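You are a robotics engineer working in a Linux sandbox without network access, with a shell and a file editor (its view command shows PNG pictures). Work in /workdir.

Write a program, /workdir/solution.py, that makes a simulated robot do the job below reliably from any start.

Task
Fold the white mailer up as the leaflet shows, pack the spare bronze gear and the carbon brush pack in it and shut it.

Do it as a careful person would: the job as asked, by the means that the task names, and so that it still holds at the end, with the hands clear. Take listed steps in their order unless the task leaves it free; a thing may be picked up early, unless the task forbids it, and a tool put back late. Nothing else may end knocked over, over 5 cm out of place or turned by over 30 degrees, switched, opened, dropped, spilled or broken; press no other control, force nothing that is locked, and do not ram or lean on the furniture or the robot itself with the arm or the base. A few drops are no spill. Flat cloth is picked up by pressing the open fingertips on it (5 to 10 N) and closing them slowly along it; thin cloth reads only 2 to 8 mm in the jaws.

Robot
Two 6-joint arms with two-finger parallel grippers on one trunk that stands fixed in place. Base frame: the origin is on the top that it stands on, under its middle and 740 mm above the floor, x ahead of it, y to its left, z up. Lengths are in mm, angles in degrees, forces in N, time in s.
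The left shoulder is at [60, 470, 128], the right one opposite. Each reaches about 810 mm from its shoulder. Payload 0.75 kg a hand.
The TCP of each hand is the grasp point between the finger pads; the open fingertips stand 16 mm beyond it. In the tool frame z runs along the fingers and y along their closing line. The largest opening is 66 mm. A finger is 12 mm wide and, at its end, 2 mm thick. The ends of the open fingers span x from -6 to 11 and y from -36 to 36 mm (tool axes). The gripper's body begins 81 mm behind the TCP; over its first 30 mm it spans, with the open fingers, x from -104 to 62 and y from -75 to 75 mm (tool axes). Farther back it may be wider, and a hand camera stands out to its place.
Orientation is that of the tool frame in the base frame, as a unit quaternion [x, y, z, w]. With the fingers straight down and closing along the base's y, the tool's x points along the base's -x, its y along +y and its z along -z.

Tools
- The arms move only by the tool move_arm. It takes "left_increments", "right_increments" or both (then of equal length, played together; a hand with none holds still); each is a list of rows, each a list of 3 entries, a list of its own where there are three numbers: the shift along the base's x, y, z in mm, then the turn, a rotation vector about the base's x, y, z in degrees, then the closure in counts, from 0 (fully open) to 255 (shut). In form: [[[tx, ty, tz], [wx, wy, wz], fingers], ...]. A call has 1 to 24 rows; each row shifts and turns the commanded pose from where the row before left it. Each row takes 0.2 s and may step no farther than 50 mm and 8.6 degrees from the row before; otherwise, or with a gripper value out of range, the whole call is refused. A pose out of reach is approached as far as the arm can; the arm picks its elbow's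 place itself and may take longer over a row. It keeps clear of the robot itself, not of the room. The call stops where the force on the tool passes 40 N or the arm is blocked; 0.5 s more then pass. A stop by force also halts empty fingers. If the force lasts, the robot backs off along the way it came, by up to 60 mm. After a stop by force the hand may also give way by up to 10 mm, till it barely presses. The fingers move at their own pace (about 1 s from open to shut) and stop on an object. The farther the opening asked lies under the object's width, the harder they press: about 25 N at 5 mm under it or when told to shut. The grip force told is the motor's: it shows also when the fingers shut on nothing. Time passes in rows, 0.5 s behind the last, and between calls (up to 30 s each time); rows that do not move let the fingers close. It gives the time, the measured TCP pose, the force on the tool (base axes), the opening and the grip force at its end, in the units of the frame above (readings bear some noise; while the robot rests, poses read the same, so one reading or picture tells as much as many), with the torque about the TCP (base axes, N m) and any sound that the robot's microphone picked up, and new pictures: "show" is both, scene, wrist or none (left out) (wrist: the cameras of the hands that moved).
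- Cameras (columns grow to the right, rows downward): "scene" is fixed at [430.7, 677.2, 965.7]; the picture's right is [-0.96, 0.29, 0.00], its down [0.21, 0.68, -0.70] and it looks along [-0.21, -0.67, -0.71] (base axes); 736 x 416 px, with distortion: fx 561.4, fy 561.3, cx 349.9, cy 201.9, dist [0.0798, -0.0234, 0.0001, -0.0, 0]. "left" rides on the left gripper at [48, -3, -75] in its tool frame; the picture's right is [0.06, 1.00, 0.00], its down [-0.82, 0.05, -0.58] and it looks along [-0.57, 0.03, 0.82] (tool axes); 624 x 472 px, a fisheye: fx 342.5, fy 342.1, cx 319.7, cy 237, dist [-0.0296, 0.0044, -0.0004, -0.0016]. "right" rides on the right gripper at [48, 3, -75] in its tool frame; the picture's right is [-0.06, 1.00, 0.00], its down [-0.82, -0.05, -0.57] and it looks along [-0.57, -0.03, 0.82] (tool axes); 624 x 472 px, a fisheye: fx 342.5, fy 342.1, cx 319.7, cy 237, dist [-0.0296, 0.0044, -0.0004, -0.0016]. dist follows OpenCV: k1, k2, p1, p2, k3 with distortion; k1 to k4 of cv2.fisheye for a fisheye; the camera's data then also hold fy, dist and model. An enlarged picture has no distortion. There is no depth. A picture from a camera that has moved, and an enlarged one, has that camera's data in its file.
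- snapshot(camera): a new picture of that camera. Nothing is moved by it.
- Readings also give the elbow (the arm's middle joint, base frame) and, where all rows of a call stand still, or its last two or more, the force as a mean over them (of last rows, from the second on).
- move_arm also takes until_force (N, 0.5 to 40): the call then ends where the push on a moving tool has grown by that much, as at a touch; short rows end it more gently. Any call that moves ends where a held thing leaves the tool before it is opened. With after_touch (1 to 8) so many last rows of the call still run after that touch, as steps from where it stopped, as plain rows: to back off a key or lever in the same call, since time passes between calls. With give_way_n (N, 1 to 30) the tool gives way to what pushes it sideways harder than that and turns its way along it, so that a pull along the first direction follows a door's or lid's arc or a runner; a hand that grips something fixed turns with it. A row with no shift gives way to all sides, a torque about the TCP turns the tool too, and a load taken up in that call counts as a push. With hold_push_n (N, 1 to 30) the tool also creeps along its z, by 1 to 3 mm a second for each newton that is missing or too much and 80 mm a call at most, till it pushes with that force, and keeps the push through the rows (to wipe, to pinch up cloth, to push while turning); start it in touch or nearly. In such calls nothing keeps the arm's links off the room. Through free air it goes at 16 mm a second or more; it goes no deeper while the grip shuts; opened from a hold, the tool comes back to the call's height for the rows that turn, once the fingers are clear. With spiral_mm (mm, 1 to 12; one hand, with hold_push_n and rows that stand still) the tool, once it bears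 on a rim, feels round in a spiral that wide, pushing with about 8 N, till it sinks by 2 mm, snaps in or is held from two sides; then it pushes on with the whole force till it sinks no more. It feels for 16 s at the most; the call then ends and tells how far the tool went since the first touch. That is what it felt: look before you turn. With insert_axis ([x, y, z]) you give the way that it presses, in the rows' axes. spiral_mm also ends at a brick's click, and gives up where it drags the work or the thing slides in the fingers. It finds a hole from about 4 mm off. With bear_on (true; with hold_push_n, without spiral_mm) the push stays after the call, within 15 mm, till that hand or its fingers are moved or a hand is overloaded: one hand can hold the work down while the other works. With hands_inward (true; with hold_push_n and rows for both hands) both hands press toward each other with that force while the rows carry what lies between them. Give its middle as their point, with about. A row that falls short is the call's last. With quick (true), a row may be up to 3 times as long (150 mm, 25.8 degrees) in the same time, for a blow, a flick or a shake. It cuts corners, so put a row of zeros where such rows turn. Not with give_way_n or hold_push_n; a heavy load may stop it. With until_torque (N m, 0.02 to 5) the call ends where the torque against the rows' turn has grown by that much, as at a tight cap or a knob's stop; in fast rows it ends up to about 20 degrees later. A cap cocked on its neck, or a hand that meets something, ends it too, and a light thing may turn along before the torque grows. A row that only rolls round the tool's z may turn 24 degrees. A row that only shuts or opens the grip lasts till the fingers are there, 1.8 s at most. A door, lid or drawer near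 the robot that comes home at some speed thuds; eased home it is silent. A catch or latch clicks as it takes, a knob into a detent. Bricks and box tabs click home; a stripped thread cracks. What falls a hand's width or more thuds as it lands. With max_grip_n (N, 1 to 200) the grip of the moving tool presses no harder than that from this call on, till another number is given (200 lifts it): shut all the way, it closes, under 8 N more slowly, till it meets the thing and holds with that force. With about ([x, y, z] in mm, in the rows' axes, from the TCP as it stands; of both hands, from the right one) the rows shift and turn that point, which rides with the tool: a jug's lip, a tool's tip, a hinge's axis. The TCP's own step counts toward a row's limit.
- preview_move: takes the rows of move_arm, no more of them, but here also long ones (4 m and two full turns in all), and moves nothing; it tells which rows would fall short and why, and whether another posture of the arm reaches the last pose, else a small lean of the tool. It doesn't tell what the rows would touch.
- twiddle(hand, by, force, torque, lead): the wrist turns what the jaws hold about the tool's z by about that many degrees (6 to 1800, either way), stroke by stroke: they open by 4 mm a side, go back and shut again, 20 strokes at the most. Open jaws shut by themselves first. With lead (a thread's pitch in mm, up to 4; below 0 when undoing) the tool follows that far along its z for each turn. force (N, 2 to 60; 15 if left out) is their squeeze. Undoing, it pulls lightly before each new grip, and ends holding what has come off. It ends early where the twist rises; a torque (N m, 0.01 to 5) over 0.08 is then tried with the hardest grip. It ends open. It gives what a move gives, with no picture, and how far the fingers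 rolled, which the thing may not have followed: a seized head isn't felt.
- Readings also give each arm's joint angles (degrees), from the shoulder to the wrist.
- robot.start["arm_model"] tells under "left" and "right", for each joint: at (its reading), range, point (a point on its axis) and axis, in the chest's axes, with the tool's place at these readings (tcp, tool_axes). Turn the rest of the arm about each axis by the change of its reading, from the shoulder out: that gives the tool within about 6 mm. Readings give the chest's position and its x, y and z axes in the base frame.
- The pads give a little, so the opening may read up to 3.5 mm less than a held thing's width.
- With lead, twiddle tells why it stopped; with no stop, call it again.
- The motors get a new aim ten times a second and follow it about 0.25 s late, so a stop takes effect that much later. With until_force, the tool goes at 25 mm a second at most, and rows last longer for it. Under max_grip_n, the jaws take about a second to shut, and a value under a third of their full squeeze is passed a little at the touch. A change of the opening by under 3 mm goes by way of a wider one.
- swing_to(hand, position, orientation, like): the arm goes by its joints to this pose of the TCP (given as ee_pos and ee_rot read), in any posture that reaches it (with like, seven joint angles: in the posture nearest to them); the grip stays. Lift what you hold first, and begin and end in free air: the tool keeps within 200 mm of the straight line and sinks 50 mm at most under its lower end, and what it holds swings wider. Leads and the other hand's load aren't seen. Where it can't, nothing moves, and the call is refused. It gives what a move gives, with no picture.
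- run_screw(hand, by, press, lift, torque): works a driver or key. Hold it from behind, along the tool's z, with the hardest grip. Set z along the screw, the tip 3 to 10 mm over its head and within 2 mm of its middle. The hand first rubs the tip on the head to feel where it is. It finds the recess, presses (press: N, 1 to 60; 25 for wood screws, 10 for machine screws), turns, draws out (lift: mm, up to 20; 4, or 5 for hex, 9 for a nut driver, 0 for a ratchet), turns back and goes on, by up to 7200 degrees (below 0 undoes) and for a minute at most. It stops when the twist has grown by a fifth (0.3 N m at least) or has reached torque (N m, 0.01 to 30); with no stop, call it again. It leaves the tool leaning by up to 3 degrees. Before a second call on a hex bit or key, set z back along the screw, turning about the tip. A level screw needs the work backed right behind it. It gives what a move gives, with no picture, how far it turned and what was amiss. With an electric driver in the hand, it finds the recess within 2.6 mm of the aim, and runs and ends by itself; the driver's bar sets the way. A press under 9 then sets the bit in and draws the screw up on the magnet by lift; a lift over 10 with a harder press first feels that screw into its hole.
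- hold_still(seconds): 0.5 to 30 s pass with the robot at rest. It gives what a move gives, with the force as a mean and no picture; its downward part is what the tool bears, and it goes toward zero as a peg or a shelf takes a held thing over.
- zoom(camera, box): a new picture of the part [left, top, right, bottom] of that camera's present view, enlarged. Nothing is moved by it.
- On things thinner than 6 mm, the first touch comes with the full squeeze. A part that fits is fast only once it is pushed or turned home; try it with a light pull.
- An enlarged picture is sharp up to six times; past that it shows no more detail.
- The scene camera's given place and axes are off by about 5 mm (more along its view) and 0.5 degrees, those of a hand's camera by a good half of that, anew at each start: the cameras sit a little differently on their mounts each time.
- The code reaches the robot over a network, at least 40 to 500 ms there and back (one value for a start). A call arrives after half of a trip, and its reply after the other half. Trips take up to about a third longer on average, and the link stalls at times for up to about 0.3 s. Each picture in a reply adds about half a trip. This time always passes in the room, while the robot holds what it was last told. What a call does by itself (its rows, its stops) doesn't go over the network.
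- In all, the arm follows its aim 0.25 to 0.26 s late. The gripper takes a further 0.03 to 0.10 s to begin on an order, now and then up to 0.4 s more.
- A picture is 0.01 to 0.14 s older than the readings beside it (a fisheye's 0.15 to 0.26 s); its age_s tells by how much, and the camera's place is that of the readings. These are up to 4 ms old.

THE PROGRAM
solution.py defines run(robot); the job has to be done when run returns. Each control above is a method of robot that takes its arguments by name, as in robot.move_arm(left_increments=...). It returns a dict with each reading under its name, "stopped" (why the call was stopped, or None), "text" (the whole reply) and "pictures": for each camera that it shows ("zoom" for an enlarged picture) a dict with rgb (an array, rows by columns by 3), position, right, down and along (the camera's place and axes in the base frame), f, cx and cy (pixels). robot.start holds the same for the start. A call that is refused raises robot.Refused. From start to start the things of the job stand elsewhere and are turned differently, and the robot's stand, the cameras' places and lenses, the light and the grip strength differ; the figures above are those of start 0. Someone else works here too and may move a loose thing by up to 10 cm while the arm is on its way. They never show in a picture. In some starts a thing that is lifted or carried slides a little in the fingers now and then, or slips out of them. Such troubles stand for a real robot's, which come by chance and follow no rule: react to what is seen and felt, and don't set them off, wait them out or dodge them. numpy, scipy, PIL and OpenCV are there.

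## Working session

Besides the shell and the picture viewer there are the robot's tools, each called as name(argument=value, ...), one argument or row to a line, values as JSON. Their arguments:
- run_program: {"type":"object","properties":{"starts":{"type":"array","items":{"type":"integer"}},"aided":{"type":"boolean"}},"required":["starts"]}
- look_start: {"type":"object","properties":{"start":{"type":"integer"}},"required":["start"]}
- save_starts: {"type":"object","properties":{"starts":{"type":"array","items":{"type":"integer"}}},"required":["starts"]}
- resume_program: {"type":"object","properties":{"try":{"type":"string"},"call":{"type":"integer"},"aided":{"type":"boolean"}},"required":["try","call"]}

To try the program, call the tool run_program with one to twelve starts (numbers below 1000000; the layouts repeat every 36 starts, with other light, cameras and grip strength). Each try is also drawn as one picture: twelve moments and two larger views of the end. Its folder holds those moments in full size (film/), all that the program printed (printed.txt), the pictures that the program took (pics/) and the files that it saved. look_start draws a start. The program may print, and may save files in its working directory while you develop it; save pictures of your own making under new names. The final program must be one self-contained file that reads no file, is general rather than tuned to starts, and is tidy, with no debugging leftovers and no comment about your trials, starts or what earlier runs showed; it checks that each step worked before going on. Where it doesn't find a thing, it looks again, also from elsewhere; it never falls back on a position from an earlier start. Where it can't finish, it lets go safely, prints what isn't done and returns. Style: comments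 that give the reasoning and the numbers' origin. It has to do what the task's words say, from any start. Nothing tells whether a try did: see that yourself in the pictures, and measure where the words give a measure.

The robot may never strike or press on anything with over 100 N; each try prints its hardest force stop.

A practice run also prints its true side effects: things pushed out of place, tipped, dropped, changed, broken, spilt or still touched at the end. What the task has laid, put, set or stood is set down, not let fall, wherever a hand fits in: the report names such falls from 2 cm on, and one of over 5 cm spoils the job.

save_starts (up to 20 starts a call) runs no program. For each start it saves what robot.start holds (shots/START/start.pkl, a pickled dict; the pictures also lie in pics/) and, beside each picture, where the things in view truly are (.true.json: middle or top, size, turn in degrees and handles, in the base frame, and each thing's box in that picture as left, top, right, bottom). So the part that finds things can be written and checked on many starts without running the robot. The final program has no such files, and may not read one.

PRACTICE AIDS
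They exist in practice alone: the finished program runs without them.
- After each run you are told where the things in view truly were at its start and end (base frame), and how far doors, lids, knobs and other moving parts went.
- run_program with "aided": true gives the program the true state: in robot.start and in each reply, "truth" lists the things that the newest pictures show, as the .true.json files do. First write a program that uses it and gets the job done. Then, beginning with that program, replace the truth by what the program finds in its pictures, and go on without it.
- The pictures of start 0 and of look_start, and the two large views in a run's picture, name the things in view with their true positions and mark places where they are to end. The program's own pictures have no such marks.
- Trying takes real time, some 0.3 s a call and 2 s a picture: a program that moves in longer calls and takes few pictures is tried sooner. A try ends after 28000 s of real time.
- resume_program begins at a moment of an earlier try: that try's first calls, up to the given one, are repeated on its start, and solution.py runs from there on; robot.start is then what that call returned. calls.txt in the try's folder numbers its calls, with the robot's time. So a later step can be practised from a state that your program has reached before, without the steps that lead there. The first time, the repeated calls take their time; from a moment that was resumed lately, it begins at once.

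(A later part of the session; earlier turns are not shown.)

```bash
cd /workdir; wc -l src/*; grep -n "row 2\|stop\|NOTE" runs/091_start356/log.txt | head -60
```

```text
    87 src/10_geometry.py
    88 src/20_mailer.py
   141 src/30_arm.py
   275 src/40_tracker.py
   119 src/45_finding.py
   159 src/50_rig.py
   150 src/60_moves.py
   111 src/62_looking.py
   208 src/65_items.py
   298 src/70_walls.py
   118 src/75_hems.py
   154 src/80_lid.py
   177 src/90_job.py
  2085 total
196:NOTE brace 86 91 true 85.4 89.3 shift 0.0
202:NOTE brace 90 82 true 91.2 77.3 shift -0.7
239:   ! stopped in row 2 (right hand): the force on the tool passed its limit at 40 N (the readings are from after the stop); the commanded pose is now the measured one
241:NOTE the right side wall stopped in row 2 (right hand): the force on the tool passed its limit at 40 N (the readings are from after the stop); the commanded pose is now the measured one
265:NOTE brace 90 88 true 93.0 78.2 shift 0.0
270:   ! stopped in row 2 (right hand): the force on the tool passed its limit at 40 N (the readings are from after the stop); the commanded pose is now the measured one
272:NOTE the right side wall stopped in row 2 (right hand): the force on the tool passed its limit at 40 N (the readings are from after the stop); the commanded pose is now the measured one
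296:NOTE brace 90 86 true 93.0 78.4 shift 0.0
301:   ! stopped in row 2 (right hand): the force on the tool passed its limit at 40 N (the readings are from after the stop); the commanded pose is now the measured one
303:NOTE the right side wall stopped in row 2 (right hand): the force on the tool passed its limit at 40 N (the readings are from after the stop); the commanded pose is now the measured one
336:NOTE brace 89 87 true 93.0 76.0 shift 0.0
341:   ! stopped in row 2 (right hand): the force on the tool passed its limit at 41 N (the readings are from after the stop); the commanded pose is now the measured one
343:NOTE the right side wall stopped in row 2 (right hand): the force on the tool passed its limit at 41 N (the readings are from after the stop); the commanded pose is now the measured one
366:NOTE the right side wall a finger has slipped off its ear
```

```bash
cd /workdir; cat src/70_walls.py
```

```text
# ---------------------------------------------------------------- front and back wall, ears
def look_over(rig, doubts=()):
    """Both hands look at the mailer from beside its ends."""
    rig.move(frame=squared_up(rig), **{hand: Aim((170 * s, 0, 110), leaning(hand, 20, 0, 90), OPEN) for hand, s in SIDE.items()})
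    locate(rig, *HANDS, doubts=doubts)


def look_in(rig, doubts=()):
    """Both hands look at the half-made box from its front corners."""
    rig.move(**{hand: Aim((160 * s, -20, 95), leaning(hand, 25, 0, 45), OPEN) for hand, s in SIDE.items()})
    locate(rig, *HANDS, doubts=doubts)


def dragging(rig, hand):
    """The aims that press on the flat blank: on the end flap, unless the mast or the hand's own shoulder is too near."""
    (M, origin), s = rig.tracker.frame(), SIDE[hand]
    for u, v in ((170, 28), (125, 10), (103, -72), (55, -78)):
        point = origin + M @ (u * s, v, 0)
        reach = np.linalg.norm((point - rig.arms[hand].points[0])[:2])
        if np.linalg.norm(point) > 150 and reach > 245:
            break
    newton = np.interp(reach, (245, 320), (3, 7))           # folded up, the arm is stiff, and its friction adds more
    return pressing((u * s, v), leaning(hand, 15, 0, 90), newton)


def on_side_wall(rig, hand):
    """The aims that press on a finished side wall's top, with the hand leaning out of the lid's way."""
    return pressing((80 * SIDE[hand], -15), leaning(hand, 35, -20, 90), 6, height=61)


def drag(rig, place, slack=1.0, grasp=dragging, look=look_over):
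    """Slide the mailer to this place under a fingertip at each end."""
    for _ in range(5):
        start = rig.tracker.x[PLACE].copy()
        way = np.array(place) - start
        if np.all(np.abs(way) < slack * np.array([4, 10, np.radians(2)])):
            return
        aims = {hand: grasp(rig, hand) for hand in HANDS}
        rig.move(**{hand: a[0] for hand, a in aims.items()})
        rig.move(step=5, **{hand: a[1:] for hand, a in aims.items()})
        before = [rig.local(hand)[0] for hand in HANDS]
        paths = {}
        for hand, a in aims.items():
            path = paths[hand] = [a[2].moved(*rig.tracker.frame(start + t * way)) for t in np.linspace(0, 1, 7)]
            for aim, last in zip(path[1:], path):
                aim.force += 0.35 * 7 * unit(aim.tip - last.tip + 1e-6)     # the table's friction
        rig.move(step=12, frame=BASE, **paths)
        after = [rig.arms[hand].pose()[0] for hand in HANDS]
        yaw = np.arctan2(*(after[0] - after[1])[1::-1]) - np.arctan2(*(before[0] - before[1])[1::-1])
        middle = np.mean(after, 0) - turn(EZ, yaw) @ np.mean(before, 0)
        rig.tracker.put(middle[0], middle[1], yaw, 4, 1.5)
        for hand in HANDS:
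            rig.goal[hand].tip[:2] = rig.arms[hand].pose()[0][:2]
        lift(rig, after[0][2] + 27, *HANDS)
        look(rig)
    raise Trouble('the mailer could not be slid into place')


def fetch_box(rig):
    """A box that has been pushed aside is brought back: by its front wall, unless the bent tuck flap is in the way."""
    for _ in range(3):
        start, angles = rig.tracker.x[PLACE].copy(), rig.tracker.angles()
        way = np.array(BOX_PLACE) - start
        if np.all(np.abs(way) < (28, 22, np.radians(8))):
            return
        if rig.bent:
            drag(rig, BOX_PLACE, 3, on_side_wall, look_in)
            return
        hand = 'left' if way[1] < 0 else 'right'
        at = Aim(on_panel('front', (30 * SIDE[hand], -88, CARD / 2), **angles), leaning(hand, 20, 0, 0))
        way_in = [Aim((150 * SIDE[hand], -75, 110), at.R, closure(40)), Aim(flat(at.tip, 105), at.R)]
        rig.move(**{hand: way_in})
        rig.move(step=12, **{hand: at})
        if rig.grip(hand, SHUT) > 0.9:
            rig.move(step=10, touch=HANDS, frame=BASE, **{hand: [at.moved(*rig.tracker.frame(start + t * way)) for t in np.linspace(0, 1, 7)]})
            rig.tracker.put(*BOX_PLACE, 6, 3)
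        rig.grip(hand, closure(40))
        rig.move(**{hand: way_in[::-1]})
        look_in(rig)


def raise_front_wall(rig):
    """The front wall juts out over the table's edge, so a finger gets under it. Bent over as far as it goes,
    it springs back to nearly upright."""
    shallow = pointing(spin(EX, 33) @ (-sind(12), 0, cosd(12)), -EX)
    holder = leaning('left', 33, 0, -90)
    wall = Flap('front', (-42, -106.2), (0, 1), 57.2, 2.6)
    rig.move(right=lower_finger((-42, -112, 65), shallow), left=[Aim((100, 20, 80), leaning('left', 25, 0, 0), SHUT), Aim((15, 33, 30), holder)])
    hold_down(rig, 'left', (15, 33), holder, 15)
    rig.tracker.may_have_slid(1.5, .5)
    locate(rig, 'right')
    below = rig.tracker.angles()['front'] - 11
    rig.move(step=14, right=wall.path(shallow, (below + 40, -12), (below + 15, -12), (below, -9)))
    rig.move(step=7, touch=HANDS, right=wall.path(shallow, (below, 7)) + wall.sweep(shallow, *[(a, 10) for a in range(0, 46, 9) if a > below]))
    rig.move(right=wall.sweep(shallow, *[(a, 12) for a in (60, 75, 90, 110, 130)]), step=14, touch=HANDS)
    wall.stiffness = 2.0
    rig.move(right=wall.sweep(shallow, (145, 12), (160, 12), (170, 12)), step=8, touch=HANDS)
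    rig.move(right=wall.path(shallow, *[(a, 12) for a in (150, 125, 100, 75, 60)], (60, -25)), step=25)
    rig.tracker.expect(5, **{'front': 77, 'front ear+': -18, 'front ear-': -18})
    rig.tracker.may_have_slid(2, 1)
    lift(rig, 90, *HANDS)
    rig.move(left=Aim((150, 0, 100), leaning('left', 25, 0, 0), OPEN))


def raise_back_wall(rig):
    """The back wall has no free edge: lift it by the lid's wing, then press on it from behind."""
    holder = leaning('left', 33, 0, 90)
    steep, shallow = leaning('right', 15, 0, 90), pointing(spin(EX, 18) @ (-sind(33), 0, cosd(33)), EY)
    wing = Flap('wing-', (-120, 162), (1, 0), 48.4, 0.8)
    rig.move(left=Aim((70, 150, 90), holder, SHUT), right=lower_finger((-124, 162, 60), steep))
    hold_down(rig, 'left', (50, 162), holder, 15)
    get_under(rig, 'right', wing, steep, shallow)

    rig.move(step=8, touch=HANDS, right=[by_finger(on_panel('wing-', (u, 162, 0), **{'wing-': a}), shallow, w, -EX)
                                        for u, a, w in ((-110, 40, 55), (-107, 48, 35))] + [at_wing(0, 14)])
    if rig.grip('right', SHUT) < 0.9:       # one layer of card reads about 2 mm
        raise Trouble('the wing is not between the fingers')
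    checkpoint(rig, 'bw')  # DEV
    swing_lid(rig)


def at_wing(back, opening=0.0, out=0.0, lean=42, toward=-25):
    """The right hand at its wing, leaning outward; the wing's own crease makes up the difference."""
    along = -leaning('right', lean, toward, 0)[:, 2]
    bend = np.degrees(np.arctan2(along @ spin(EX, back) @ EZ, -along[0]))
    R, t = panel_poses({'back': back, 'wing-': bend})['wing-']
    return Aim(R @ (-106, 162, CARD / 2) + t + out * along, tool_axes(-along, R[:, 2]), closure(opening))


def behind_wall(back, u=-60, off=1.0, push=0.0):
    """The right hand's shut fingertips behind the back wall, with the hand kept behind the lid."""
    lean, toward, v = (np.interp(back, (60, 100, 125, 150), values)
                       for values in ((64, 48, 30, 14), (48, 68, 80, 90), (128, 116, 97, 96)))
    R = pointing(-leaning('right', lean, toward, 0)[:, 2], -EX)
    return Aim(on_panel('back', (u, v, -off), back=back), R, SHUT, push * spin(EX, back) @ EZ)


def draw_in(rig):
    """Once the lid is past the mast's foot, slide the blank in so far that it will stand on the table by itself."""
    way = (rig.edge - 38 - rig.tracker.x[0]) * EX
    if way[0] < 0:
        left, right, before = rig.goal['left'], rig.goal['right'], rig.arms['left'].pose()[0]
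        pull = left.force + 0.35 * left.force[2] * EX                       # the table's friction
        rig.move(frame=BASE, step=8, touch=HANDS, right=[Aim(right.tip + t * way, right.R) for t in (0, 1, 1)],
                 left=[Aim(left.tip + t * way, left.R, force=force) for t, force in ((0, pull), (1, pull), (1, left.force))])
        rig.tracker.x[:2] += (rig.arms['left'].pose()[0] - before)[:2]
        rig.tracker.may_have_slid(3, 2)


def swing_lid(rig):
    holder = leaning('left', 35, -50, 90)
    lift(rig, 25, 'left')
    rig.move(left=Aim((62, 20, 30), holder))
    hold_down(rig, 'left', (62, 20), holder, 15)
    rig.move(step=18, touch=HANDS, right=[at_wing(a) for a in range(10, 41, 10)])
    draw_in(rig)
    rig.move(step=18, touch=HANDS, right=[at_wing(a) for a in (50, 60, 70, 80, 87, 75, 60, 50, 42)])
    rig.ease('right')
    lift(rig, 40, 'left')
    holder = leaning('left', 30, 0, 0)
    rig.move(left=[Aim((140, 0, 50), leaning('left', 33, 0, 80)), Aim((185, 14, 35), holder, closure(50))])
    hold_down(rig, 'left', (185, 14), holder, 16, closure(50))
    # The wing must come to rest bent a little backward, or the side flap would later catch on it. So the
    # hand bends it back by 42 degrees at the far end, and lies down as the lid returns.
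    rig.move(step=18, touch=HANDS, right=[at_wing(a, toward=np.interp(a, (95, 145), (-25, 2))) for a in range(55, 146, 10)])
    back = ((130, 45, -3), (115, 49, -7), (100, 56, -8), (85, 64, -3), (70, 72, 4))
    rig.move(step=20, right=[at_wing(a, 0, 0, lean, toward) for a, lean, toward in back]
             + [at_wing(70, opening, out, 72, 4) for opening, out in ((30, 0), (45, 50))])
    rig.tracker.expect(7, **{'back': 67, 'wing-': -15})
    rig.tracker.expect(4, lid=0)
    rig.tracker.may_have_slid(3, 1.5)
    checkpoint(rig, 'bv')  # DEV
    rig.move(right=[Aim((-190, 70, 130), leaning('right', 15, 0, 90)), Aim((-190, 80, 110), leaning('right', 15, 90, 10), OPEN)])
    rig.tracker.update(rig.picture('right'), 'right')
    rig.move(right=[behind_wall(110, -190, 50), behind_wall(80, -180, 30), behind_wall(60, -160, 22), behind_wall(60, -60, 22)])
    rig.move(step=10, touch=HANDS, right=[behind_wall(a, push=min(1.5, (a - 60) / 30)) for a in range(65, 136, 10)])
    checkpoint(rig, 'bu')  # DEV
    rig.move(step=6, touch=HANDS, right=[behind_wall(a, push=f) for a, f in ((143, 4), (149, 10), (153, 19))])
    rig.move(step=15, right=[behind_wall(a) for a in (148, 135, 120, 105, 90, 75)] + [behind_wall(72, -170, 15)])
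    rig.tracker.expect(5, **{'back': 77, 'back ear+': -11, 'back ear-': -11})
    rig.tracker.may_have_slid(3, 2)
    rig.move(right=[behind_wall(110, -190, 50), Aim((-190, 80, 110), leaning('right', 15, 90, 10))])
    lift(rig, 90, 'left')


def hold_far_end(rig, hand):
    """Hold the blank by its flat end flap, out of the other hand's way; two fingertips keep it from turning."""
    R, at = leaning(hand, 35, 0, 0), (115 * SIDE[hand], -3)
    rig.move(**{hand: Aim(flat(at, 0) - 70 * R[:, 2], R, closure(54))})
    hold_down(rig, hand, at, R, 15, closure(54))


# The hand's lean, its direction and that of its camera as an ear goes round: its rail must pass the lid's wing.
EAR_TILTS = {'back': ((46, 46, 46, 35, 38), (-15, -30, -45, -58, -55), (28, 18, 45, 62, 72)),
             'front': ((36, 36, 35, 33, 31), (-22, -22, -18, -12, 0), (95, 95, 95, 95, 95))}


def at_ear(hand, wall, wall_angle, angle, off=4.0, out=35.0, up=9.0, push=False):
    """Shut fingertips low on an ear's outer face: pushed higher up, it would tip its wall instead of folding."""
    s, ear = SIDE[hand], wall + ' ear' + SIGN[hand]
    hand_axes = leaning(hand, *(np.interp(angle, (-8, 20, 60, 100, 150), values) for values in EAR_TILTS[wall]))
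    R, t = panel_poses({wall: wall_angle, ear: angle})[ear]
    point = R @ (s * (80 + out), (49 + up) * (1 if wall == 'back' else -1), -off) + t
    point[2] = max(point[2], 9)             # or the slanting fingertip's corner would catch on the table
    return Aim(point, hand_axes, SHUT, push * R[:, 2] * 1.3 * bending(max(angle, 0)) / out)


def fold_ear(rig, hand, wall):
    """Sweep an ear nearly against its wall; it springs back to a little short of square."""
    ear = wall + ' ear' + SIGN[hand]
    w, e = (rig.tracker.angles()[name] for name in (wall, ear))
    start = at_ear(hand, wall, w, e, off=34 if wall == 'back' else 22, up=14)
    away = SIDE[hand] * 35 * EX
    rig.move(**{hand: [Aim(start.tip + away + 40 * EZ, start.R, SHUT), Aim(start.tip + away, start.R)]})
    rig.move(step=12, **{hand: start})
    rig.move(step=10, touch=HANDS, **{hand: [at_ear(hand, wall, w + 2, a, push=True) for a in np.linspace(e, 150 if wall == 'back' else 164, 12)]})
    back = [at_ear(hand, wall, w, a) for a in (125, 100, 75, 55)]
    rig.move(step=20, **{hand: back + [Aim(back[-1].tip + away + 30 * EZ, back[-1].R)]})
    rig.tracker.expect(7, **{ear: 85})
    rig.tracker.expect(5, **{wall: w - 7})
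    rig.tracker.may_have_slid(2, 1)


def right_front_wall(rig):
    """Folding its ears has bent the front wall out by some 20 degrees. Pushed upright once, it leans like the back wall again."""
    R = leaning('left', 36, -55, 95)

    def at(angle, off=6.0, push=0.0):
        return Aim(on_panel('front', (12, -88, -off), front=angle), R, SHUT, push * EY)

    start = at(50, 14)
    rig.move(left=[Aim((110, -120, 70), R), Aim(start.tip + (0, -27, 35), R), Aim(start.tip - 17 * EY, R), start])
    rig.move(step=8, touch=HANDS, left=[at(angle, push=push) for angle, push in ((65, 0), (78, 1), (90, 2))])
    rig.move(step=20, left=[at(75), at(62, 10), Aim((40, -110, 80), R), Aim((140, -70, 95), R)])
    rig.tracker.expect(4, front=71)


def lying(hand, edge, opening, push=0.0, lean=57):
    """Slanting fingers laid across an upright edge at the hand's end, turned so that the hand clears the wing."""
    R = leaning(hand, lean, 0, 0)
    under = cosd(19) * R[:, 0] + sind(19) * R[:, 2]         # the fingers' lower side; they taper by 19 degrees
    R = spin(under, 20 * SIDE[hand]) @ R
    return Aim(edge + 22 * R[:, 2] - 13 * R[:, 0], R, closure(min(66, opening)), -push * EZ)


def on_ears(hand, front, back, above=0.0, push=0.0):
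    """One finger on the sloping top edge of each folded ear, with the walls at these angles."""
    a, b = (on_panel(wall + ' ear' + SIGN[hand], (114 * SIDE[hand], s * 94.2, CARD / 2),
                     **{wall: angle, wall + ' ear' + SIGN[hand]: 88})
            for wall, angle, s in (('front', front, -1), ('back', back, 1)))
    aim = lying(hand, (a + b) / 2 + above * EZ, cosd(20) * (b[1] - a[1]) - 12, push)
    aim.R = spin(EX, 2.5) @ aim.R           # the front finger a little lower, or the back ear takes all the load
    return aim


def brace_walls(rig, hand):
    """Pressed down and drawn together, the ears pull both walls upright, and their tips hold the blank down.

    The more loaded finger takes its wall farther, by some 8 degrees for each mm that the hand is off the middle.
    Past square, a wall's edge would catch the side wall's top; then the walls are spread and braced anew.
    """
    upright, shift = np.array([92, 90]), 0.0

    def walls():
        return np.array([rig.tracker.angles()[name] for name in ('front', 'back')])

    def at(angles, above=0.0, push=0.0):
        aim = on_ears(hand, *angles, above, push)
        aim.tip[1] += shift
        return aim

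    over = at(walls(), 15)
    rig.move(**{hand: Aim(over.tip - 45 * over.R[:, 2] - 5 * EZ, over.R, over.grip)})
    for tries_left in (2, 1, 0):
        rig.move(**{hand: at(walls(), 15)})
        rig.move(step=4, touch=HANDS, **{hand: [at(walls(), 0, 3)] + [at(w, 0, 6) for w in np.linspace(walls(), upright, 6)] + [at(upright, 0, 15)]})
        rig.tracker.expect(3, front=88, back=88)
        rig.tracker.may_have_slid(2, 1)
        if abs(rig.lag(hand)[1]) > 6.5:
            raise Trouble('a finger has slipped off its ear')
        locate(rig, OTHER[hand], share=.5)
        front, back = walls()
        log('NOTE brace', round(front), round(back), 'true', A('front wall'), A('back wall'), 'shift', round(shift, 1))  # DEV
        if not tries_left or (front < 92 and 81.5 < back < 90.5):
            return
        rig.move(step=4, touch=HANDS, **{hand: [at(w, 0, 6) for w in np.linspace(upright, upright - 15, 5)] + [at(upright - 15, 15)]})
        shift += (front - back) / 8
        rig.tracker.expect(4, front=77, back=73)
        rig.tracker.may_have_slid(2, 1)
        locate(rig, OTHER[hand], share=.5)


def withdraw(rig, hand):
    """Lift slanting fingers off what they lie on, and draw them back."""
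    lift(rig, rig.goal[hand].tip[2] + 25, hand)
    rig.move(**{hand: Aim((150 * SIDE[hand], -20, 95), leaning(hand, 25, 0, 45), OPEN)})
```

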